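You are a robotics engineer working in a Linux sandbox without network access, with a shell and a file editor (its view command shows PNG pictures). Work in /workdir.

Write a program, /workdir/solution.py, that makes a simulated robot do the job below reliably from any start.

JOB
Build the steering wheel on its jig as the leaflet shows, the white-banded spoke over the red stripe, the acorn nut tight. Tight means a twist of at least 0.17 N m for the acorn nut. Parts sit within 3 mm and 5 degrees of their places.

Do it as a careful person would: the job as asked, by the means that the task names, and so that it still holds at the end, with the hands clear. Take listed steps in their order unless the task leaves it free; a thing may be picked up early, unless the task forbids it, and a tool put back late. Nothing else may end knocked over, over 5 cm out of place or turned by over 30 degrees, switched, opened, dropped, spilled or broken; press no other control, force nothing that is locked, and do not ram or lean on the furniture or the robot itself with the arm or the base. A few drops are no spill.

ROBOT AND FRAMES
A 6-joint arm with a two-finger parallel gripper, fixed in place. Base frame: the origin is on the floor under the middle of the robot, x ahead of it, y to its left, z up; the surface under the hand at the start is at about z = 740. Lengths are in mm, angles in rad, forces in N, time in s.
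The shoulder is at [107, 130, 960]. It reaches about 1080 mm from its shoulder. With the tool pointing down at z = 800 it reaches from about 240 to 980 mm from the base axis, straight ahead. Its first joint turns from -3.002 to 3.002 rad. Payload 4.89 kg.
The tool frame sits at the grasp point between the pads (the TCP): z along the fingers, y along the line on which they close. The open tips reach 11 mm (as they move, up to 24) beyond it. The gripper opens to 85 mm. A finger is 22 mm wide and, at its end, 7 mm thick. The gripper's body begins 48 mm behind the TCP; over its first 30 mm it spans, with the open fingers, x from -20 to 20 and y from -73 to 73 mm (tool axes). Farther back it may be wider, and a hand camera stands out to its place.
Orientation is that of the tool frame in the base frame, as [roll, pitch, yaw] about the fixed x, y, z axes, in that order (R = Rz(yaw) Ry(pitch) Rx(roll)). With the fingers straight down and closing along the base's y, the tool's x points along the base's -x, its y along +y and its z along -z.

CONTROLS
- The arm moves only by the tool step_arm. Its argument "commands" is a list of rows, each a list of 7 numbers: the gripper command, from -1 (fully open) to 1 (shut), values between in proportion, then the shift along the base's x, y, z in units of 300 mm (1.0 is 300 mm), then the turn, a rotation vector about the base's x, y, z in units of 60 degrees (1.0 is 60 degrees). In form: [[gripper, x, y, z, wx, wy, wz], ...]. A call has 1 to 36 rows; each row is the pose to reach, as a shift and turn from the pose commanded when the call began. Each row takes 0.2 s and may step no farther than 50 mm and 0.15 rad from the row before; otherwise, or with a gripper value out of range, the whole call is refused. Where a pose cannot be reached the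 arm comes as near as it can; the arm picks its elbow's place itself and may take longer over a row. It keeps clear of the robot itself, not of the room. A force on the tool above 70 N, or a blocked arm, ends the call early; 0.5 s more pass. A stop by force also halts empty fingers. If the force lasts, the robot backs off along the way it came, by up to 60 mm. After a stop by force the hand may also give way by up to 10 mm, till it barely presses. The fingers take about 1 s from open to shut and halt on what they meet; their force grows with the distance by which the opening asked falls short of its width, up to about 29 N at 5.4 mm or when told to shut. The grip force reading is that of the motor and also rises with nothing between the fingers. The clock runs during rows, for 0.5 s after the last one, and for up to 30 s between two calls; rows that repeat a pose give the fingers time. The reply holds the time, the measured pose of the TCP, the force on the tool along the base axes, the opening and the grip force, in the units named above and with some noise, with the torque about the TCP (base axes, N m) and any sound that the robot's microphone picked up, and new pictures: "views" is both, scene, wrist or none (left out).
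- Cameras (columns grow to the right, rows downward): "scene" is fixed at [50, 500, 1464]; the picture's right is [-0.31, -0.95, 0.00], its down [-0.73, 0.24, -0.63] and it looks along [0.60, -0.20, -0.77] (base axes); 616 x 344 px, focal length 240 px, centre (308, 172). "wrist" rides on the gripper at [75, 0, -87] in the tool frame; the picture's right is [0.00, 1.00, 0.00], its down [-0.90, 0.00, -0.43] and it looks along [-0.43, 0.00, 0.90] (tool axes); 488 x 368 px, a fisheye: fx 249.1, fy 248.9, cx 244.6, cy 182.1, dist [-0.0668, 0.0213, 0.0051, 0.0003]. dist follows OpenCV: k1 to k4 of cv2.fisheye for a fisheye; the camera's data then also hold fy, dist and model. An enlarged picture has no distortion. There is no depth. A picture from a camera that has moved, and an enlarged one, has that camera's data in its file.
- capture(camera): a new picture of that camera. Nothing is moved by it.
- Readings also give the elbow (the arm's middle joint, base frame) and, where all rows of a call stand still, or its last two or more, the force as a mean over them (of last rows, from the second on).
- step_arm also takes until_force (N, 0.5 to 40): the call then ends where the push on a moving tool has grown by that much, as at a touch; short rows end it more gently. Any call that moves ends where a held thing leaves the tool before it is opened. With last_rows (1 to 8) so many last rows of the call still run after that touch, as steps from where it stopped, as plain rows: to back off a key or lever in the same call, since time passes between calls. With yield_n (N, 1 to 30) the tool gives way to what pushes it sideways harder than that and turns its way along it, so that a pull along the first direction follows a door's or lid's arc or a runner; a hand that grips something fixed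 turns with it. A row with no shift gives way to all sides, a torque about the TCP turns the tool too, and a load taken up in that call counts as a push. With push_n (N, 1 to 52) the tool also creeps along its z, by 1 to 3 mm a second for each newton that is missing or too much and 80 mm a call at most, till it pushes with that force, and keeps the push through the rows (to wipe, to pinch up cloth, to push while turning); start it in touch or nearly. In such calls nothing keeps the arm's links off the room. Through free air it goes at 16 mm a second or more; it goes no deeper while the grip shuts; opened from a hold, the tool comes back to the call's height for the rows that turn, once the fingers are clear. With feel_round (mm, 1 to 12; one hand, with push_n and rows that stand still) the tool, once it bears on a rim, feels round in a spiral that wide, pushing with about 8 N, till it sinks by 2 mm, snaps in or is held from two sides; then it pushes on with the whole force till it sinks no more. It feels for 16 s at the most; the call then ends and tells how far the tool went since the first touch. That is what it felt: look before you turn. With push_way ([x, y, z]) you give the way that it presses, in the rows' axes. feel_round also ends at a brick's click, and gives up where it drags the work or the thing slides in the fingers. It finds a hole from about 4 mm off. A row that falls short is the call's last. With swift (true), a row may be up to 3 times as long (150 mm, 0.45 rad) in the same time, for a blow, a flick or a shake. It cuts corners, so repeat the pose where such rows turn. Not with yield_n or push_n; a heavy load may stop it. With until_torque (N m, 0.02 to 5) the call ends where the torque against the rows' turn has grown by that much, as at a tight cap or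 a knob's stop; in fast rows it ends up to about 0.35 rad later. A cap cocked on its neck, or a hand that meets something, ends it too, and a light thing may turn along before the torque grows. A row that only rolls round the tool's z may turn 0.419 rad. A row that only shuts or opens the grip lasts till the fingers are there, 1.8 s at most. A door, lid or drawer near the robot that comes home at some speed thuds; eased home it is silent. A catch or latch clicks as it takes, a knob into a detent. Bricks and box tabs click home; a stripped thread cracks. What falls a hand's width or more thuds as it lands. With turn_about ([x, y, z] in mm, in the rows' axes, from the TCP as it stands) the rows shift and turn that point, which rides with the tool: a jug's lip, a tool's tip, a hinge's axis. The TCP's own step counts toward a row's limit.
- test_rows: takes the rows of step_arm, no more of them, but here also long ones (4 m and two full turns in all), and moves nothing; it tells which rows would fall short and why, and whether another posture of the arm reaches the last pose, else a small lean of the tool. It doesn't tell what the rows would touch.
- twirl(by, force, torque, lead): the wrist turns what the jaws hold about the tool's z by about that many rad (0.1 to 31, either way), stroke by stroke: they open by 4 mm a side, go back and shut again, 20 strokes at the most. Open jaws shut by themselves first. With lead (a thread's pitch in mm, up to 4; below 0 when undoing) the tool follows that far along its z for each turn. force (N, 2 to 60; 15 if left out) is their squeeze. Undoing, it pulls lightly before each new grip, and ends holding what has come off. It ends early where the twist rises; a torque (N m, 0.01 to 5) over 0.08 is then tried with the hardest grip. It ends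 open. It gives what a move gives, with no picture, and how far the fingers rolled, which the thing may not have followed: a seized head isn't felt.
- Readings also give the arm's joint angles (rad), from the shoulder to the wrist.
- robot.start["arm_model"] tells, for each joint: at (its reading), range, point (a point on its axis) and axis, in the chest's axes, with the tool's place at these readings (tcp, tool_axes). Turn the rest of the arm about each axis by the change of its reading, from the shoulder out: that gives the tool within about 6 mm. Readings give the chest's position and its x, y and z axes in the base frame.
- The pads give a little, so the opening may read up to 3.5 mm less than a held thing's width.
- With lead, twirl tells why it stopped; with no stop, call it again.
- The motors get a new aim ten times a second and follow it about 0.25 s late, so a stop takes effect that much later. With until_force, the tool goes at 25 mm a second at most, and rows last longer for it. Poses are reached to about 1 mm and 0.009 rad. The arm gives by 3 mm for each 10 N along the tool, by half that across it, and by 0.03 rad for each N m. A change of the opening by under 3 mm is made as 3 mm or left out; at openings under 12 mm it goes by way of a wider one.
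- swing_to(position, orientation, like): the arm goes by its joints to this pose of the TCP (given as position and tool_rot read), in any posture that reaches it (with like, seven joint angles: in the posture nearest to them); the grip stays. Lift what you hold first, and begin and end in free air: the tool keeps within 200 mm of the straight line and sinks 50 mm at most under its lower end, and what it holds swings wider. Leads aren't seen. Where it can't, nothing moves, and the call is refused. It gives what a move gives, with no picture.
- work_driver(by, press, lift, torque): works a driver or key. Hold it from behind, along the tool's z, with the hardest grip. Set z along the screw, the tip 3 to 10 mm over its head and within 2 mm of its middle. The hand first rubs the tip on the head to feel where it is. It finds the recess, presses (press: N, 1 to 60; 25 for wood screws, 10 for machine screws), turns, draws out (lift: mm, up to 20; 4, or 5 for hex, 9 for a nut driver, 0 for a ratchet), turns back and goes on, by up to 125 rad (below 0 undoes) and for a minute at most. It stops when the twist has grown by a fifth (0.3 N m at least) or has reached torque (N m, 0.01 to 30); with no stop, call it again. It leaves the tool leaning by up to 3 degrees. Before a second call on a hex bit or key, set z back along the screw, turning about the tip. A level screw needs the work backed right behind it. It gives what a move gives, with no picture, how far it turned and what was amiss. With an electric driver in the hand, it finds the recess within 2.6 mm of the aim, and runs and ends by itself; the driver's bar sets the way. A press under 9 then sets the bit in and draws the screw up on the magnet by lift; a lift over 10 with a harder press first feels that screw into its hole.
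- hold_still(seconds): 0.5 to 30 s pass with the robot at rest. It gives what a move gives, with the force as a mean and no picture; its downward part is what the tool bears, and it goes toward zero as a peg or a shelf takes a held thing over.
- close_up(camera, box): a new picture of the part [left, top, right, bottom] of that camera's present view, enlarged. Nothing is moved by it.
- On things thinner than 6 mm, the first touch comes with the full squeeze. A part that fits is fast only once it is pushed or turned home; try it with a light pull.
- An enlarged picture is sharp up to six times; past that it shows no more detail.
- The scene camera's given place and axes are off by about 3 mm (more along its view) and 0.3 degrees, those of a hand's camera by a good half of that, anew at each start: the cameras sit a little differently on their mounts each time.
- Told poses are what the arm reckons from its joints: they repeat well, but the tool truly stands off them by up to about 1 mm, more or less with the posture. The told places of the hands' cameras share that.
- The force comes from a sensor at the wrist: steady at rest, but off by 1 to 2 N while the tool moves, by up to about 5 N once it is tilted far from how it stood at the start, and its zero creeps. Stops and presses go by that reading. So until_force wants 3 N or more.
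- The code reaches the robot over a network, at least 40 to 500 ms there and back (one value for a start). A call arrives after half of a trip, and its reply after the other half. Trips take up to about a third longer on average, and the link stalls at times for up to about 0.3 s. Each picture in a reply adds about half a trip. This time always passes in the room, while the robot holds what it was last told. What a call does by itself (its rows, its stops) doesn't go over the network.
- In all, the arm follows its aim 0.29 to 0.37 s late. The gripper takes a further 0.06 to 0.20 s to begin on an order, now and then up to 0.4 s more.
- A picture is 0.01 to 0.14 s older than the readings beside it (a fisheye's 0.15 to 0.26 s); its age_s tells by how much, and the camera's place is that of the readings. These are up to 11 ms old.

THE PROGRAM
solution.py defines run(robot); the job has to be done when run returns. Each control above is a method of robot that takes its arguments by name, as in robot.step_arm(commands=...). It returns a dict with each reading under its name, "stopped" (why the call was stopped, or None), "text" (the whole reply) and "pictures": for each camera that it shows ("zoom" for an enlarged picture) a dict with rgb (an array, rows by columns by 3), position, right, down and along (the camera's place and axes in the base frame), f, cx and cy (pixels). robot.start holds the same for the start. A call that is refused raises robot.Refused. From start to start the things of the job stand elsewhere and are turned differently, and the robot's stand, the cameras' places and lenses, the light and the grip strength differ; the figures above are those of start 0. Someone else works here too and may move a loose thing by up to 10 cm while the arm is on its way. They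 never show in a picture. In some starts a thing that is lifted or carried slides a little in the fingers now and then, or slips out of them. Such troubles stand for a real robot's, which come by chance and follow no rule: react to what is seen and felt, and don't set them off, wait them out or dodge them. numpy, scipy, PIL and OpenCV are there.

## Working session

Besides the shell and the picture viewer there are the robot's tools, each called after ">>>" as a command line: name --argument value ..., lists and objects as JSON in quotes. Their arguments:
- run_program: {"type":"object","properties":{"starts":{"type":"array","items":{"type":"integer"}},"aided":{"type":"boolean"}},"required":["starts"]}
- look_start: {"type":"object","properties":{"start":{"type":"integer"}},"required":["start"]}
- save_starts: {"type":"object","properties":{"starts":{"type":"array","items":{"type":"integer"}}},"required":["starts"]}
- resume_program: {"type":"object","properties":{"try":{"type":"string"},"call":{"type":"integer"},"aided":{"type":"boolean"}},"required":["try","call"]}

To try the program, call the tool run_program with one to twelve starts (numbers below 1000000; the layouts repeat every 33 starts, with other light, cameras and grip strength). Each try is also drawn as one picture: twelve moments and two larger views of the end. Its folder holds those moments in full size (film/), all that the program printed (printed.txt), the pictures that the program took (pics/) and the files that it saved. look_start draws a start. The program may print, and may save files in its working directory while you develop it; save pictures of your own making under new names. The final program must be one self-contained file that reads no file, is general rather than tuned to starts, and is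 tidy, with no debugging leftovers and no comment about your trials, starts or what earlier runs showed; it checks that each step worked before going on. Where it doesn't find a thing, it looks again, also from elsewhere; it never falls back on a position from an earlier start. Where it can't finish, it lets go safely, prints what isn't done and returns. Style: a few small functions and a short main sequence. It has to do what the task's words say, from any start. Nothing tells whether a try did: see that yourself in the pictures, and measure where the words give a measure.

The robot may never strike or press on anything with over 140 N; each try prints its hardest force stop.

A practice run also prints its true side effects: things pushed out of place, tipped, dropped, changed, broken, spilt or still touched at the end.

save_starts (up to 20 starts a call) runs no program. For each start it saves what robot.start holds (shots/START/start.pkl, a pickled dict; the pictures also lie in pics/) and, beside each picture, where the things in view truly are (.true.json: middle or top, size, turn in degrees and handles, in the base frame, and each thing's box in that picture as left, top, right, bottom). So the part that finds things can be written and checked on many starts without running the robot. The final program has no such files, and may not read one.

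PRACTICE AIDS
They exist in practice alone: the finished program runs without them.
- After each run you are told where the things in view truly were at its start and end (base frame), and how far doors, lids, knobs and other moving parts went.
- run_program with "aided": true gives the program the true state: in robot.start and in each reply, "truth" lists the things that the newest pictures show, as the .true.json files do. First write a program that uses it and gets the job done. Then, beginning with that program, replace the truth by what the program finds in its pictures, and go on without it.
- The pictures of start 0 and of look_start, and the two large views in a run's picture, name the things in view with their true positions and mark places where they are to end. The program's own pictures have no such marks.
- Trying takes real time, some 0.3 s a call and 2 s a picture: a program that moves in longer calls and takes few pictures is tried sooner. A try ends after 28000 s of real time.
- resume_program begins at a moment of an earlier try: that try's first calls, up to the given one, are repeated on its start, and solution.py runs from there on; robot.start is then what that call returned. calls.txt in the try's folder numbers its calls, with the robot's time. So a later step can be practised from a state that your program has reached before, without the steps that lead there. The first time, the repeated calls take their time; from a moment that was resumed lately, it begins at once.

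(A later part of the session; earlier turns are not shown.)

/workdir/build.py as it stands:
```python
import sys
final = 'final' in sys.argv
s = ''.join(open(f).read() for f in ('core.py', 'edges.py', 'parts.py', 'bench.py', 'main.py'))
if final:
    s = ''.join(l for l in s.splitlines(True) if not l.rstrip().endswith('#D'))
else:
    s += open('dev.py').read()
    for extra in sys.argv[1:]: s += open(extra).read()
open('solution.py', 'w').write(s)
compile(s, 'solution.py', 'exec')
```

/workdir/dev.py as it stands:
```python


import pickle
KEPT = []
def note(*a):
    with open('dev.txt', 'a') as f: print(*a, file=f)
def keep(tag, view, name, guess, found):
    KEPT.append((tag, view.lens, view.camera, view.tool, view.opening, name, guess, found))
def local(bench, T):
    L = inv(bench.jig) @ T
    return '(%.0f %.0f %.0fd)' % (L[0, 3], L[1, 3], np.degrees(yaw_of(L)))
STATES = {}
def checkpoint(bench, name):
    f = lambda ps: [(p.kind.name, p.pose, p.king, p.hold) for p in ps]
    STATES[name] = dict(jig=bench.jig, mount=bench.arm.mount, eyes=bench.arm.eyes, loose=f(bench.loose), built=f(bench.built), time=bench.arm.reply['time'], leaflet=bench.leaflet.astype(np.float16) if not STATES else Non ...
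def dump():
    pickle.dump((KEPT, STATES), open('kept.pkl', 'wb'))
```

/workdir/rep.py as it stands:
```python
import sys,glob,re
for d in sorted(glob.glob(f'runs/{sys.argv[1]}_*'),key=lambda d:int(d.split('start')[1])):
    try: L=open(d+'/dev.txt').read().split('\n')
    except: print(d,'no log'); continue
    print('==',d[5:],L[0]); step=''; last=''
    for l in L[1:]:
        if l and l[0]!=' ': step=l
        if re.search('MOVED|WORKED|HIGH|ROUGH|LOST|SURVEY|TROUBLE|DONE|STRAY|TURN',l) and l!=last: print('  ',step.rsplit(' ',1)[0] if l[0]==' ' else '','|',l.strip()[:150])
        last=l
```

```bash
cd /workdir; python rep.py 017
```

```text
== 017_start1 jig [617.9 261.7] [ 0.7 -0.6 -0.9] 14
   king spoke | in hand [-0.1 -0.  -2.2] [0. 0. 3.] 0.66 0.74 0.71 MOVED
   spoke 5 | WORKED in [-1.2 -0.3 -7.6] [-2.2, -0.4, 4.8] None
   spoke 6 | in hand [ 0.3 -0.6 -1.7] [-0.  0.  0.] 0.70 0.82 0.83 MOVED
   felloe 2 | in hand [ 0.2 -1.1 -2.4] [-0. -1. -2.] 0.63 0.72 0.71 MOVED
   felloe 2 | WORKED in [ 0.3 -0.1 -0.1] [-3.1, 1.0, 4.1] None
   felloe 2 | WORKED in [-0.5 -0.3 -0.1] [-2.7, -0.1, 4.5] None
   felloe 2 | WORKED in [ 0.  -0.1 -0.1] [0.0, 2.8, 3.8] None
   felloe 2 | TROUBLE the felloe does not go into its place | None (56 98 -31d) 75
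   felloe 4 | WORKED in [-0.2 -0.5 -2.8] [-1.7, -0.9, 5.5] None
   felloe 6 | approach felloe (198 -445 -116d) ROUGH [ -0. -12.  27.] 50
   felloe 6 | approach felloe (196 -445 -116d) ROUGH [ -0. -12.  27.] 50
   felloe 6 | in hand [-4.7  0.2  1.9] [  1. -87. -12.] 0.29 0.32 0.50 MOVED
   hub plate | approach hub plate (198 -298 -0d) ROUGH [ 0.  4. 30.] 54
   hub plate | approach hub plate (199 -298 -1d) ROUGH [ 0.  4. 30.] 54
   acorn nut | approach acorn nut (213 -24 -7d) ROUGH [-4.  2. 27.] 42
   acorn nut | approach acorn nut (216 -28 -15d) ROUGH [-4.  2. 27.] 42
    | DONE 943.7
== 017_start7 jig [617.1 192. ] [ 1.4  0.9 -3.1] 14
   king spoke | in hand [ 0.   0.2 -2.5] [-0.  1.  0.] 0.50 0.74 0.66 MOVED
   spoke 2 | in hand [-0.  -0.1  3.9] [-0. -1.  1.] 0.47 0.65 0.63 MOVED
   spoke 3 | in hand [ 0.1  0.1 -1.1] [-0. -1. -4.] 0.64 0.77 0.77 MOVED
   spoke 3 | pressed 8.6 True HIGH
   spoke 3 | WORKED in [-0.1  0.9 -8.4] [1.7, 2.2, 2.3] None
   spoke 4 | in hand [-0.1  0.1 -1.7] [0. 0. 0.] 0.56 0.71 0.71 MOVED
   spoke 5 | in hand [-0.  -0.5 -1.8] [-0.  0. -1.] 0.50 0.73 0.69 MOVED
   spoke 5 | in hand [-0.1  0.2  1.9] [ 0. -1.  0.] 0.55 0.64 0.72 MOVED
   spoke 6 | approach felloe (29 -168 -79d) ROUGH [ 6.  0. 30.] 50
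   spoke 6 | approach felloe (29 -168 -80d) ROUGH [ 6.  0. 30.] 50
   spoke 6 | WORKED in [-0.8 -0.6 -6.1] [-1.3, -0.6, 3.5] None
   felloe 3 | in hand [-0.   0.1  3.5] [ 0. -1.  0.] 0.55 0.70 0.70 MOVED
   felloe 4 | TROUBLE the felloe is not in the fingers | stopped in row 2: the held thing left the tool; the commanded pose is now the measured one (-165 -361 -82d)
   felloe 4 | TROUBLE the felloe is not in the fingers | None (-168 -363 103d) 25
   felloe 4 | in hand [-0.   0.   6.5] [-0. -1. -1.] 0.26 0.57 0.57 MOVED
   felloe 5 | in hand [ 0.   0.  -2.3] [ 0.  0. -0.] 0.41 0.60 0.58 MOVED
   felloe 5 | WORKED in [-0.9 -0.3 -2.9] [-4.7, 1.2, 4.2] None
   felloe 5 | WORKED in [-0.8  0.1 -2.6] [-4.4, 0.9, 4.4] None
   felloe 5 | WORKED in [-1.4  0.3 -1.6] [-5.7, 0.7, 4.1] None
   felloe 5 | TROUBLE the felloe does not go into its place | None (-82 -81 134d) 74
   felloe 6 | TROUBLE the arm was stopped on its way: stopped in row 5: the held thing left the tool; the commanded pose is now the measured one | stopped in row 5:
   hub plate | in hand [ 0.4  0.6 -1. ] [-0.  1.  0.] 0.60 0.70 0.71 MOVED
   hub plate | WORKED in [ -0.3   0.4 -19. ] [-3.0, 0.3, -3.1] None
   acorn nut | approach acorn nut (217 -353 -4d) ROUGH [-7.  4. 28.] 42
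   acorn nut | approach acorn nut (214 -352 0d) ROUGH [-7.  4. 28.] 42
    | DONE 925.5
== 017_start13 jig [617.  332.9] [-0.1 -0.4 -1.4] 14
   spoke 2 | in hand [-0.3 -1.  -1.6] [-0.  0. -6.] 0.68 0.78 0.62 MOVED
   spoke 2 | WORKED in [ 0.3  1.1 -2.4] [0.2, 2.3, 3.9] None
   spoke 2 | in hand [-0.1 -0.2 -0.2] [ 0. 97.  1.] 0.48 0.44 0.74 MOVED
   spoke 2 | WORKED in [ 0.1  0.8 -6. ] [2.1, 1.9, 4.2] None
   spoke 2 | in hand [-0.1 -0.  -0.5] [-0. 73. -2.] 0.44 0.48 0.79 MOVED
   spoke 2 | WORKED in [-1.2  0.8 -4.3] [-0.8, 1.5, 3.8] None
   spoke 2 | in hand [0.1 0.3 0.7] [ 0. 99.  4.] 0.41 0.51 0.77 MOVED
   spoke 2 | TROUBLE the spoke does not go into its place | None (54 97 -121d) 59
   spoke 2 | pressed 9.2 True HIGH
   spoke 2 | WORKED in [ 1.   0.1 -5.7] [2.6, 1.5, 1.2] None
   spoke 3 | in hand [-0.4 -0.6 -1.2] [-0. -1. -2.] 0.75 0.86 0.82 MOVED
   spoke 3 | pressed 8.6 True HIGH
   spoke 3 | WORKED in [ 0.2  0.  -8.9] [-0.7, -0.2, 4.7] None
   spoke 4 | in hand [-0.  -0.5 -0.9] [-0. -1.  0.] 0.69 0.78 0.78 MOVED
   spoke 4 | WORKED in [-1.8 -0.3 -0.3] [-3.6, 0.2, 5.9] None
   spoke 4 | pressed 10.3 True HIGH
   spoke 4 | WORKED in [ 0.1  0.1 -0.2] [-1.8, 0.6, 4.5] None
   spoke 4 | pressed 9.0 True HIGH
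   spoke 4 | WORKED in [-0.1  0.1 -0.1] [-1.1, -0.4, 4.3] None
   spoke 4 | pressed 9.0 True HIGH
   spoke 4 | WORKED in [ 0.  -0.1 -0.1] [-1.3, -0.6, 4.5] None
   spoke 4 | pressed 8.9 True HIGH
   spoke 4 | WORKED in [-0.2 -0.1 -0.1] [-2.2, 0.8, 4.7] None
   spoke 4 | TROUBLE the spoke does not go home | None (-114 0 0d) 63
   spoke 4 | pressed 9.2 True HIGH
   spoke 4 | WORKED in [ 0.2  0.3 -0.2] [-1.7, -0.5, 3.9] None
   spoke 5 | in hand [-0.3 -0.6 -1.2] [-0. -1. -2.] 0.71 0.85 0.83 MOVED
   spoke 5 | in hand [-0.3 -0.4 11.2] [   0. -121.   -4.] 0.38 0.52 0.91 MOVED
   spoke 6 | approach felloe (106 -148 123d) ROUGH [ 0. -0. 25.] 39
   spoke 6 | approach felloe (106 -149 123d) ROUGH [ 0. -0. 25.] 39
   spoke 6 | in hand [ 0.3 -0.1  3.8] [-0. -1. -3.] 0.53 0.73 0.74 MOVED
   felloe 2 | TROUBLE the arm was stopped on its way: stopped in row 5: the held thing left the tool; the commanded pose is now the measured one | stopped in row 5:
   felloe 4 | TROUBLE the arm was stopped on its way: stopped in row 4: the held thing left the tool; the commanded pose is now the measured one | stopped in row 4:
   felloe 4 | in hand [ 0.1 -0.3  4. ] [-0. -0. -3.] 0.60 0.86 0.84 MOVED
   felloe 6 | in hand [-0.  -0.3  4.2] [-0. -1. -3.] 0.59 0.85 0.85 MOVED
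   felloe 6 | WORKED in [-1.1  0.2 -8. ] [-1.9, 1.1, 4.6] None
   hub plate | approach hub plate (271 -337 -0d) ROUGH [-11.   3.  31.] 54
   hub plate | approach hub plate (270 -338 -0d) ROUGH [-11.   3.  31.] 54
   acorn nut | LOST from sight 2 1
    | DONE 1066.5
== 017_start14 jig [652.9 297.2] [-1.7  2.2 -1.5] 14
   king spoke | approach spoke (172 95 90d) ROUGH [ 9. -0. 26.] 36
   spoke 3 | in hand [ 0.  -0.4 -1.3] [-0. -0. -1.] 0.68 0.83 0.80 MOVED
   spoke 4 | in hand [ 0.1  0.1 -0.9] [ 0. -1. -1.] 0.78 0.90 0.89 MOVED
   spoke 6 | approach hub plate (110 -173 0d) ROUGH [ 0.  0. 28.] 54
   spoke 6 | approach hub plate (111 -174 -0d) ROUGH [ 0.  0. 28.] 54
   spoke 6 | in hand [ 0.1 -0.1 -1.2] [-0. -0. -1.] 0.74 0.81 0.84 MOVED
   acorn nut | approach acorn nut (268 -272 19d) ROUGH [-10.   6.  28.] 42
   acorn nut | approach acorn nut (275 -276 25d) ROUGH [-10.   6.  28.] 42
    | DONE 793.2
```

```bash
cd /workdir && wc -l core.py edges.py parts.py bench.py main.py dev.py build.py && cat core.py
```

```text
  249 core.py
  133 edges.py
  161 parts.py
  139 bench.py
  331 main.py
   17 dev.py
   10 build.py
 1040 total
"""Builds the steering wheel on its jig: king spoke, five spokes, six felloes, hub plate, acorn nut."""
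import cv2
import numpy as np
from scipy.spatial.transform import Rotation

TABLE = 740.0
FIRST_AXIS = np.array([60.0, 0.0, 960.0])
UPPER_ARM, FOREARM, WRIST_SIDE, WRIST_OUT, TOOL_LENGTH = 425.0, 392.0, 133.0, 100.0, 242.0
ROLL_RANGE = 3.04


class Trouble(Exception):
    """A step did not work."""


# ---------------------------------------------------------------- poses

def pose(x=0.0, y=0.0, z=0.0, yaw=0.0, pitch=0.0, roll=0.0):
    T = np.eye(4)
    T[:3, :3] = Rotation.from_euler('xyz', [roll, pitch, yaw]).as_matrix()
    T[:3, 3] = x, y, z
    return T


def nudge(change):
    T = np.eye(4)
    T[:3, :3] = cv2.Rodrigues(np.array(change[3:6], float))[0]
    T[:3, 3] = change[:3]
    return T


def apply(T, points):
    return np.asarray(points, float) @ T[:3, :3].T + T[:3, 3]


def wrap(angle):
    return (angle + np.pi) % (2 * np.pi) - np.pi


def yaw_of(T):
    return np.arctan2(T[1, 0], T[0, 0])


def at_height(T, z):
    return pose(z=z - T[2, 3]) @ T


def raised(T, by):
    return pose(z=by) @ T


def flat(T):
    return pose(T[0, 3], T[1, 3], TABLE, yaw_of(T))


def ramp(values, low, high):
    return np.clip((values - low) / (high - low), 0, 1)


inv = np.linalg.inv
DOWN = pose(roll=np.pi)


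def posture(T):
    """The arm's stretch (1 is straight) and its last joint's angle for a tool pose."""
    wrist = T[:3, 3] - TOOL_LENGTH * T[:3, 2] - FIRST_AXIS
    swing = np.arctan2(wrist[1], wrist[0]) - np.arcsin(min(1, WRIST_SIDE / np.hypot(*wrist[:2])))
    side = np.array([-np.sin(swing), np.cos(swing), 0])
    out = np.cross(T[:3, 2], side)
    out /= np.linalg.norm(out)
    stretch = np.linalg.norm(wrist - WRIST_OUT * out - WRIST_SIDE * side) / (UPPER_ARM + FOREARM)
    return stretch, np.arctan2(out @ T[:3, 1], -out @ T[:3, 0])


def reachable(T, spare=0.0):
    stretch, roll = posture(T)
    return stretch < 0.992 and abs(roll) < ROLL_RANGE - spare


def tip_length(opening):
    """How far the finger tips stand beyond the TCP."""
    return np.sqrt(57.0 ** 2 - (opening / 2 - 5.5) ** 2) - 32.7


# ---------------------------------------------------------------- pictures

class View:
    """A picture with the pose of its camera and of the tool."""

    def __init__(self, picture, tool=None, opening=None):
        self.lens = picture
        self.rgb = picture['rgb']
        self.camera = np.eye(4)
        self.camera[:3] = np.column_stack([picture[key] for key in ('right', 'down', 'along', 'position')])
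        self.tool, self.opening = tool, opening
        self.log = np.log(cv2.GaussianBlur(self.rgb.astype(np.float32), (0, 0), 0.7) + 12)

    def pixels(self, points, mount=np.eye(4)):
        x, y, z = np.moveaxis(apply(inv(self.camera @ mount), points), -1, 0)
        lens = self.lens
        if lens.get('model') == 'fisheye':
            radius = np.hypot(x, y) + 1e-9
            angle = np.minimum(np.arctan2(radius, z), 1.5)
            scale, corner = angle * np.polyval([*lens['dist'][::-1], 1], angle ** 2) / radius, 0.5
        else:
            scale, corner = 1 / np.maximum(z, 1), 0.0
        return np.stack([lens['cx'] + lens['f'] * x * scale,
                         lens['cy'] + lens.get('fy', lens['f']) * y * scale], -1) - corner

    def sample(self, pixels):
        pixels = pixels.astype(np.float32)
        return cv2.remap(self.log, pixels[..., 0], pixels[..., 1], cv2.INTER_LINEAR,
                         borderMode=cv2.BORDER_REPLICATE)

    def shows(self, points):
        """Which points are in the picture and not behind the gripper."""
        pixels = self.pixels(points)
        size = np.array(self.rgb.shape[1::-1])
        seen = ((pixels > 3) & (pixels < size - 4)).all(-1)
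        if self.tool is None:
            return seen
        if self.lens.get('model') == 'fisheye':
            seen &= np.linalg.norm(pixels - [self.lens['cx'], self.lens['cy']], axis=-1) < self.lens['f']
        eye = apply(inv(self.tool), self.camera[:3, 3])
        ray = apply(inv(self.tool), points) - eye
        for x in (21, 13, 4, -4, -13):
            part = (x - eye[0]) / np.minimum(ray[..., 0], -1e-3)
            y, z = np.abs(eye[1] + part * ray[..., 1]), eye[2] + part * ray[..., 2]
            gap = np.minimum(self.opening / 2 - 1.5, np.maximum(6, 10 + 0.8 * (z + 46)))
            end = tip_length(self.opening) + 2 if x < 20 else -12
            seen &= ~((part < 1) & (z < end) & ((y > gap) | (z < -53)))
        return seen


def grid(frame, half_x, half_y, step, z):
    x, y = np.meshgrid(np.arange(-half_x, half_x + 1e-6, step), np.arange(-half_y, half_y + 1e-6, step))
    return apply(frame, np.stack([x, y, np.full_like(x, z)], -1))


# ---------------------------------------------------------------- the arm

class Arm:
    def __init__(self, robot):
        self.robot = robot
        self.grip = -1.0
        self.mount = np.eye(4)
        self.eyes, self.drift = [], np.eye(4)
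        self.read(robot.start)

    def read(self, reply):
        self.reply = reply
        self.tool = self.drift @ pose(*reply['position'], *reply['tool_rot'][::-1])
        self.opening = reply['gripper_width']
        return reply['stopped']

    def follow(self, poses, **options):
        """Runs through tool poses, one a row; gives the reason if it was stopped."""
        for first in range(0, len(poses), 36):
            rows = []
            for T in poses[first:first + 36]:
                turn = Rotation.from_matrix(T[:3, :3] @ self.tool[:3, :3].T).as_rotvec()
                rows.append([self.grip, *((T - self.tool)[:3, 3] / 300).tolist(), *(turn / np.radians(60)).tolist()])
            if self.read(self.robot.step_arm(commands=rows, **options)):
                return self.reply['stopped']

    def move(self, *goals, step=35.0, rest=1, **options):
        """Goes in straight lines through the goals, rolling the way that the last joint allows."""
        poses = [self.tool]
        for goal in goals:
            poses += line(poses[-1], goal, step)
        return self.follow(poses[1:] + poses[-1:] * rest, **options)

    def fingers(self, opening):
        self.grip = float(np.clip(1 - opening / 42.5, -1, 1))
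        return self.follow([self.tool] * 2)

    def look(self):
        """A picture from the hand camera. The tool's told place is shifted to agree with the camera's."""
        view = View(self.robot.capture(camera='wrist')['pictures']['wrist'], None, self.opening)
        told = inv(self.drift) @ self.tool
        if len(self.eyes) < 9:
            self.eyes.append(apply(inv(told), view.camera[:3, 3]))
        else:
            self.drift = pose(*(view.camera[:3, 3] - apply(told, np.mean(self.eyes, 0))))
        self.tool = view.tool = self.drift @ told
        view.camera = view.camera @ self.mount
        return view


def line(start, goal, step):
    """Poses from start to goal that a row each can take."""
    roll = posture(start)[1], posture(goal)[1]
    bare = [T @ pose(yaw=-angle) for T, angle in zip((start, goal), roll)]
    turn = Rotation.from_matrix(bare[0][:3, :3].T @ bare[1][:3, :3]).as_rotvec()
    spin = np.linalg.norm(turn + [0, 0, roll[1] - roll[0]]) + 0.3 * np.linalg.norm(turn[:2])
    count = int(max(1, np.ceil(np.linalg.norm((goal - start)[:3, 3]) / step), np.ceil(spin / 0.125)))
    poses = []
    for part in np.arange(1, count + 1) / count:
        T = bare[0] @ nudge([0, 0, 0, *(turn * part)]) @ pose(yaw=roll[0] + (roll[1] - roll[0]) * part)
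        T[:3, 3] = start[:3, 3] + (goal - start)[:3, 3] * part
        poses.append(T)
    return poses


# ---------------------------------------------------------------- the jig

def spot_jig(view):
    """The middle of the wooden ring with the brass hub in it, roughly."""
    points = grid(pose(500, 0), 600, 1000, 3, TABLE + 24)
    colour = view.sample(view.pixels(points))
    seen = view.shows(points)
    red = np.clip(colour[..., 0] - colour[..., 1], 0, 0.5) * seen
    yellow = np.clip(colour[..., 1] - colour[..., 2], 0, 0.8) * seen
    radius = np.linalg.norm(grid(pose(), 132, 132, 3, 0), axis=-1)

    def ring(inner, outer):
        band = (radius > inner) & (radius < outer)
        return band / band.sum()

    score = np.minimum(cv2.filter2D(red, -1, ring(100, 128) - ring(55, 88)),
                       cv2.filter2D(yellow, -1, ring(10, 45) - ring(55, 88)))
    best = np.unravel_index(score.argmax(), score.shape)
    return points[best][:2] if score[best] > 0.12 else None


def stripe_way(view, middle):
    angles = np.radians(np.arange(360))
    radii = np.arange(58, 88, 4.0)[:, None]
    points = np.stack([middle[0] + radii * np.cos(angles), middle[1] + radii * np.sin(angles),
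                       np.full((len(radii), 360), TABLE + 12)], -1)
    colour = view.sample(view.pixels(points))
    red = ((colour[..., 0] + colour[..., 2] - 2 * colour[..., 1]) * view.shows(points)).mean(0)
    red = np.convolve(np.tile(red - np.median(red), 3), np.ones(25) / 25, 'same')[360:720]
    return angles[red.argmax()] if red.max() > 0.3 else None


def over(point, height, yaw, ahead=45.0):
    """The tool pose that puts the point in the clear middle of the hand camera's view."""
    T = pose(point[0], point[1], height, yaw) @ pose(x=-ahead) @ DOWN
    while posture(T)[0] > 0.98:
        inward = (FIRST_AXIS - T[:3, 3]) * [1, 1, 0]
        T = pose(*(10 * inward / np.linalg.norm(inward))) @ T
    return T


def facing_robot(point):
    """The tool yaw at which the last joint stands mid-range."""
    way = np.asarray(point[:2]) - FIRST_AXIS[:2]
    return np.arctan2(way[1], way[0]) - np.arcsin(WRIST_SIDE / np.hypot(*way)) + np.pi
```

```bash
cd /workdir && cat main.py
```

```text
# ---------------------------------------------------------------- taking and moving parts

LEANS = [(pitch, roll) for pitch in span(0.7, 0.175) for roll in span(0.26, 0.13)]
LOOK_FROM = 60.0


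def holds(kind, leans):
    """Tool poses on the part, in its own frame, each with how awkward it is."""
    for floor in (kind.floor, 13):
        for pitch, roll in leans:
            low = 11 * abs(np.sin(pitch)) + (kind.width / 2 + 7.5) * abs(np.sin(roll))
            if floor + low > kind.top - 2:
                continue
            for spot in kind.spots:
                hold = raised(spot, floor + low) @ pose(pitch=pitch, roll=roll) @ DOWN @ pose(z=-tip_length(kind.width))
                backward, camera_low = hold[:3, 0] @ kind.key < 0, max(0, -hold[2, 0])
                yield (np.linalg.norm((spot - kind.spots[0])[:2, 3]) + 25 * backward + 8 * (floor - kind.floor)
                       + 40 * abs(pitch) + 150 * abs(roll) + 40 * camera_low), hold


def aim(seat, part, hold):
    """The seat, turned for a round part so that the tool needn't follow the part's own turn."""
    return seat @ pose(yaw=-yaw_of(hold)) if part.kind in (PLATE, NUT) else seat


def in_reach(tool):
    return reachable(tool) and reachable(raised(tool, LOOK_FROM))


def choose_grip(bench, part, top, leans=((0, 0),), seat=None):
    """The best (hold, opening) that is clear of the heights in top, and that serves at the seat too."""
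    here = bench.arm.tool[:3, 0]
    for _, hold in sorted(holds(part.kind, leans), key=lambda option: option[0] - (part.pose @ option[1])[:3, 0] @ here):
        tool = part.pose @ hold
        if in_reach(tool) and (seat is None or reachable(aim(seat, part, hold) @ hold)):
            for opening in part.kind.width + np.array([18, 12, 7]):
                if bench.gap(top, apply(tool, hand(opening))) > 0.5:
                    return hold, opening
    return None


def free_place(bench, part, seat=None):
    """Where the held part can be laid down so that it is clear of the wheel and easy to take again."""
    top, wide = bench.obstacles(part, 2), bench.obstacles(part, 24)
    wide[(RADIUS < 220) | (MAP[..., 0] < BENCH_FRONT + 30) | (MAP[..., 0] > 200)] = 99
    places = grid(bench.jig, 200, 500, 20, 0).reshape(-1, 3)
    places = places[np.abs(np.linalg.norm(places[:, :2] - FIRST_AXIS[:2], axis=1) - 620) < 240]
    for place in places[np.argsort(np.linalg.norm(places - part.pose[:3, 3], axis=1))]:
        for turn in sorted(span(3.0, 0.5), key=abs):
            trial = Part(part.kind, pose(*place, yaw_of(part.pose) + turn))
            tool = trial.pose @ part.hold
            if (bench.gap(wide, trial.outline()) > -1 and in_reach(tool)
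                    and bench.gap(top, apply(raised(tool, 3), hand(part.kind.width + 12))) > 0
                    and choose_grip(bench, trial, top, seat=seat)):
                return trial.pose
    raise Trouble('there is no free place on the bench')


def check_grip(arm, part):
    if abs(arm.opening + 1 - part.kind.width) > 3.5:
        raise Trouble(f'the {part.kind.name} is not in the fingers')


def find_in_hand(arm, part):
    """Measures how the part sits in the fingers: as it did, sunk between them, or shifted and swung."""
    check_grip(arm, part)
    view, kind = arm.look(), part.kind
    pads = pose(z=tip_length(kind.width) - 6)
    frame, to_pads = arm.tool @ pads, inv(part.hold @ pads)
    edges = np.hstack([apply(to_pads, kind.edges[:, :3]), *(kind.edges[:, k:k + 3] @ to_pads[:3, :3].T for k in (3, 6))])
    sunk = search(view, edges, frame, 0, 0, span(8, 1) + 6, 0, 0, 0)[0]
    swung = search(view, edges, frame, span(9, 1.5), 0, span(7.5, 1.5) + 4.5, 0, span(0.24, 0.03), 0)[0]
    results = []
    for handicap, guess, doubt in ((0, frame, [1, 0.5, 0.15, 0.002, 0.002, 0.006]),
                                   (0.07, sunk, [0.4, 0.5, 1, 0.002, 0.003, 0.006]),
                                   (0.2, swung, [2, 0.5, 1, 0.002, 0.03, 0.006])):
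        found, _, share = fit([view], edges, guess, doubt, (2, 1.4, 1, 0.7, 0.5, 0.5))
        results.append((share - handicap, share, found))
    _, share, found = max(results, key=lambda result: result[0])
    d = inv(frame) @ found; note('  in hand', d[:3, 3].round(1), (1000 * cv2.Rodrigues(d[:3, :3])[0].ravel()).round(), *(f'{r[1]:.2f}' for r in results), 'MOVED' * int(share != results[0][1]))  #D
    keep('hand', view, kind.name, arm.tool @ inv(part.hold), found @ to_pads)  #D
    if share < 0.4:
        raise Trouble(f'the {kind.name} does not sit in the fingers as it should')
    part.pose = found @ to_pads
    part.hold = inv(part.pose) @ arm.tool


def grasp(arm, part, hold, opening):
    tool = part.pose @ hold
    arm.fingers(opening)
    arm.move(raised(tool, 28))
    if arm.move(tool, step=5, until_force=6) and (arm.tool - tool)[2, 3] > 2.5:
        raise Trouble(f'the fingers met something on their way to the {part.kind.name}')
    part.hold = inv(part.pose) @ arm.tool
    arm.fingers(0)
    note('  gripped', arm.opening, arm.reply['contact_force'])  #D
    find_in_hand(arm, part)
    arm.move(raised(arm.tool, 30))
    check_grip(arm, part)


def set_down(bench, part, seat=None):
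    arm, place = bench.arm, free_place(bench, part, seat)
    note('  set down at', local(bench, place))  #D
    bench.travel(raised(place @ part.hold, 25), part)
    check_grip(arm, part)
    arm.move(raised(place @ part.hold, -12), step=4, until_force=4)
    arm.fingers(arm.opening + 12)
    part.pose, part.hold = place, None
    arm.move(raised(arm.tool, LOOK_FROM))


# ---------------------------------------------------------------- fitting parts

def line_up(arm, part, target):
    """Brings the held part to the target; the last corrections are for its hole."""
    arm.move(target @ part.hold)
    for _ in range(2):
        miss = apply(target, part.kind.key) - apply(arm.tool @ inv(part.hold), part.kind.key)
        if np.hypot(*miss[:2]) > 0.4:
            arm.move(pose(*miss[:2]) @ arm.tool)


def work_in(arm, reach=1.6):
    """Circles the tool under a light push, so that the held part finds its way down."""
    turns = np.arange(1, 25)
    radii = reach * np.minimum(np.minimum(turns / 12, 1), (24 - turns) / 4)
    start = arm.tool
    arm.follow([pose(r * np.cos(k * np.pi / 4), r * np.sin(k * np.pi / 4)) @ start for k, r in zip(turns, radii)], push_n=4)
    note('  WORKED in', (arm.tool - start)[:3, 3].round(1), arm.reply['contact_force'], arm.reply['stopped'])  #D


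def height_over(seat, arm, part):
    """How far the held part's middle or its hole is above the seat."""
    return apply(inv(seat) @ arm.tool @ inv(part.hold), [(0, 0, 0), part.kind.key])[:, 2].max()


def engage(bench, part, seat):
    """Lowers the held part onto its pin, dowels or stud."""
    arm, kind = bench.arm, part.kind
    rise, engaged = {SPOKE: (21, 11.5), FELLOE: (21, 9.5), PLATE: (29, 3), NUT: (14, 13)}[kind]
    bench.travel(raised(seat @ part.hold, rise + 12), part)
    for _ in range(3):
        find_in_hand(arm, part)
        line_up(arm, part, raised(seat, rise))
        arm.move(raised(arm.tool, -rise - 4), step=3, until_force=5)
        note('  down', (inv(seat) @ arm.tool @ inv(part.hold))[:3, 3].round(1), bool(arm.reply['stopped']))  #D
        if height_over(seat, arm, part) > engaged:
            work_in(arm)
        find_in_hand(arm, part)
        if height_over(seat, arm, part) < engaged:
            return
        arm.move(raised(arm.tool, rise - height_over(seat, arm, part) + 4))
    raise Trouble(f'the {kind.name} does not go into its place')


def press(arm, touch, force):
    """Lets go, presses down with the shut finger tips and tells how far above the touch pose they bear."""
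    arm.fingers(arm.opening + 10)
    arm.move(at_height(arm.tool, touch[2, 3] + 14), raised(touch, 14))
    arm.fingers(0)
    arm.move(raised(touch, -6), step=3, until_force=force)
    proud = (arm.tool - touch)[2, 3] + 0.5
    note('  pressed', round(proud, 1), bool(arm.reply['stopped']), 'HIGH' * int(abs(proud) > 1.5))  #D
    arm.move(raised(arm.tool, 4))
    return proud


def on_top(seat, part):
    """The tool pose at which the shut finger tips touch the seated part."""
    return seat @ pose(*part.kind.spots[0][:2, 3], part.kind.height + tip_length(0), yaw_of(part.hold)) @ DOWN


def press_home(arm, part, seat):
    """Presses the engaged part down; if it hangs, takes it by its top and works it in."""
    touch = on_top(seat, part)
    for _ in range(4):
        proud = press(arm, touch, 10)
        if abs(proud) < 1.5:
            return
        arm.fingers(part.kind.width + 10)
        arm.move(raised(touch, proud - 8), step=3, until_force=5)
        arm.fingers(0)
        check_grip(arm, part)
        work_in(arm)
    raise Trouble(f'the {part.kind.name} does not go home')


def screw_down(arm, part, seat):
    """Starts the nut on the stud and turns it till it is tight."""
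    arm.follow([arm.tool] * 3, push_n=8, feel_round=3)
    note('  felt', (inv(seat) @ arm.tool @ inv(part.hold))[:3, 3].round(1), arm.reply['stopped'])  #D
    for _ in range(3):
        stop = arm.read(arm.robot.twirl(by=20, force=20, torque=0.3, lead=1.5))
        note('  twirl', (inv(seat) @ arm.tool @ inv(part.hold))[:3, 3].round(1), stop, arm.reply.get('fingers rolled'))  #D
        if stop:
            break
    if 'torque asked for' not in (stop or '') or press(arm, on_top(seat, part), 5) > 2:
        raise Trouble('the acorn nut did not come tight on the plate')


def insert(bench, part, seat):
    arm, kind = bench.arm, part.kind
    seat = aim(seat, part, part.hold)
    engage(bench, part, seat)
    if kind is NUT:
        screw_down(arm, part, seat)
    elif kind is PLATE:
        arm.fingers(kind.width + 14)
    else:
        press_home(arm, part, seat)
    arm.move(raised(arm.tool, 25))
    arm.fingers(85)
    part.pose, part.hold = seat, None
    bench.loose.remove(part)
    bench.built.append(part)


# ---------------------------------------------------------------- the job

def distance(part, other):
    return np.linalg.norm(part.outline()[:, None, :2] - other.outline()[:, :2], axis=-1).min()


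def candidates(bench, kind, king):
    """The loose parts that could be meant, those near the jig first."""
    for shift in (0, 60, None):
        parts = [part for part in bench.loose if part.kind is kind and (part.king or not king)]
        if parts:
            return sorted(parts, key=lambda part: np.linalg.norm(part.outline() - bench.jig[:3, 3], axis=1).min())
        if shift is None:
            raise Trouble(f'no {kind.name} was found')
        note('  SURVEY')  #D
        bench.survey(shift)


def plan(bench, kind, seat, king):
    """The part to take next, its grip, and whether it can go straight to the seat or is only to be moved."""
    parts, seated = candidates(bench, kind, king), Part(kind, seat)
    in_the_way = [part for part in bench.loose if kind is SPOKE and distance(part, seated) < 12]
    for part in parts:
        grip = set(in_the_way) <= {part} and choose_grip(bench, part, bench.obstacles(part, 2), seat=seat)
        if grip:
            return part, grip, True
    for part in in_the_way + parts + sorted(bench.loose, key=lambda other: distance(other, parts[0]))[1:3]:
        grip = choose_grip(bench, part, bench.obstacles(part, 2), LEANS)
        if grip:
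            return part, grip, False
    raise Trouble(f'the {kind.name} cannot be gripped where it lies')


def approach(bench, *step):
    """Goes over the part to take next, until a look from there bears the plan out."""
    arm = bench.arm
    for look in range(7):
        part, grip, direct = plan(bench, *step)
        above = raised(part.pose @ grip[0], LOOK_FROM)
        away = inv(arm.tool) @ above
        note(' approach', part.kind.name, local(bench, part.pose), 'direct' if direct else 'ROUGH', grip[0][:3, 3].round(), grip[1])  #D
        if look and np.linalg.norm(away[:3, 3]) < 8 + 6 * look and (away[0, 0] > 0.95 or look > 2):
            return part, grip, direct
        bench.travel(above)
        count = len(bench.loose)
        bench.update([arm.look()], part)
        if len(bench.loose) < count:
            note('  LOST from sight', count, len(bench.loose))  #D
            bench.look_round(part.pose[:3, 3])
    raise Trouble('the part to take next could not be made out')


def recover(bench):
    """After a mishap: lays down what is still held, gets the hand clear and looks at what lies there now."""
    arm = bench.arm
    for part in [part for part in bench.loose if part.hold is not None]:
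        lifted = (arm.tool @ inv(part.hold))[2, 3] > TABLE + 4
        if arm.grip > 0.9 and arm.opening > 10 and lifted:
            set_down(bench, part)
        else:
            bench.loose.remove(part)
    if arm.opening > 10 and arm.grip > 0.9:
        arm.fingers(arm.opening + 8)
    arm.move(raised(arm.tool, LOOK_FROM))
    arm.fingers(85)
    bench.look_round(arm.tool[:3, 3])


def install(bench, kind, seat, king):
    mishaps = 0
    for _ in range(12):
        try:
            part, grip, direct = approach(bench, kind, seat, king)
            grasp(bench.arm, part, *grip)
            if direct:
                return insert(bench, part, seat)
            set_down(bench, part, seat if part.kind is kind else None)
            bench.arm.fingers(85)
        except Trouble as trouble:
            note('  TROUBLE', trouble, '|', bench.arm.reply['stopped'], local(bench, bench.arm.tool), round(bench.arm.tool[2, 3] - TABLE))  #D
            mishaps += 1
            if mishaps > 3:
                raise
            recover(bench)
    raise Trouble(f'the {kind.name} could not be put in')


def steps(jig):
    """The leaflet's steps: the part's name, its kind and its seat."""
    round_the_jig = [jig @ pose(yaw=k * np.pi / 3) for k in range(6)]
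    middle = pose(*jig[:3, 3], facing_robot(jig[:3, 3]))
    return ([('king spoke' if k == 0 else f'spoke {k + 1}', SPOKE, T @ pose(105, 0, 20)) for k, T in enumerate(round_the_jig)]
            + [(f'felloe {k + 1}', FELLOE, T @ pose(114, 0, 29)) for k, T in enumerate(round_the_jig)]
            + [('hub plate', PLATE, raised(middle, 38)), ('acorn nut', NUT, raised(middle, 53))])


def run(robot):
    arm = Arm(robot)
    try:
        bench = Bench(arm)
        note('jig', bench.jig[:2, 3].round(1), arm.mount[:3, 3].round(1), len(bench.loose))  #D
        for name, kind, seat in steps(bench.jig)[len(bench.built):]:
            note(name, arm.reply['time'])  #D
            checkpoint(bench, name)  #D
            install(bench, kind, seat, name == 'king spoke')
        arm.move(raised(arm.tool, 100))
        note('DONE', arm.reply['time'])  #D
    except Trouble as trouble:
        print('Not done:', trouble)
    finally:  #D
        dump()  #D
```

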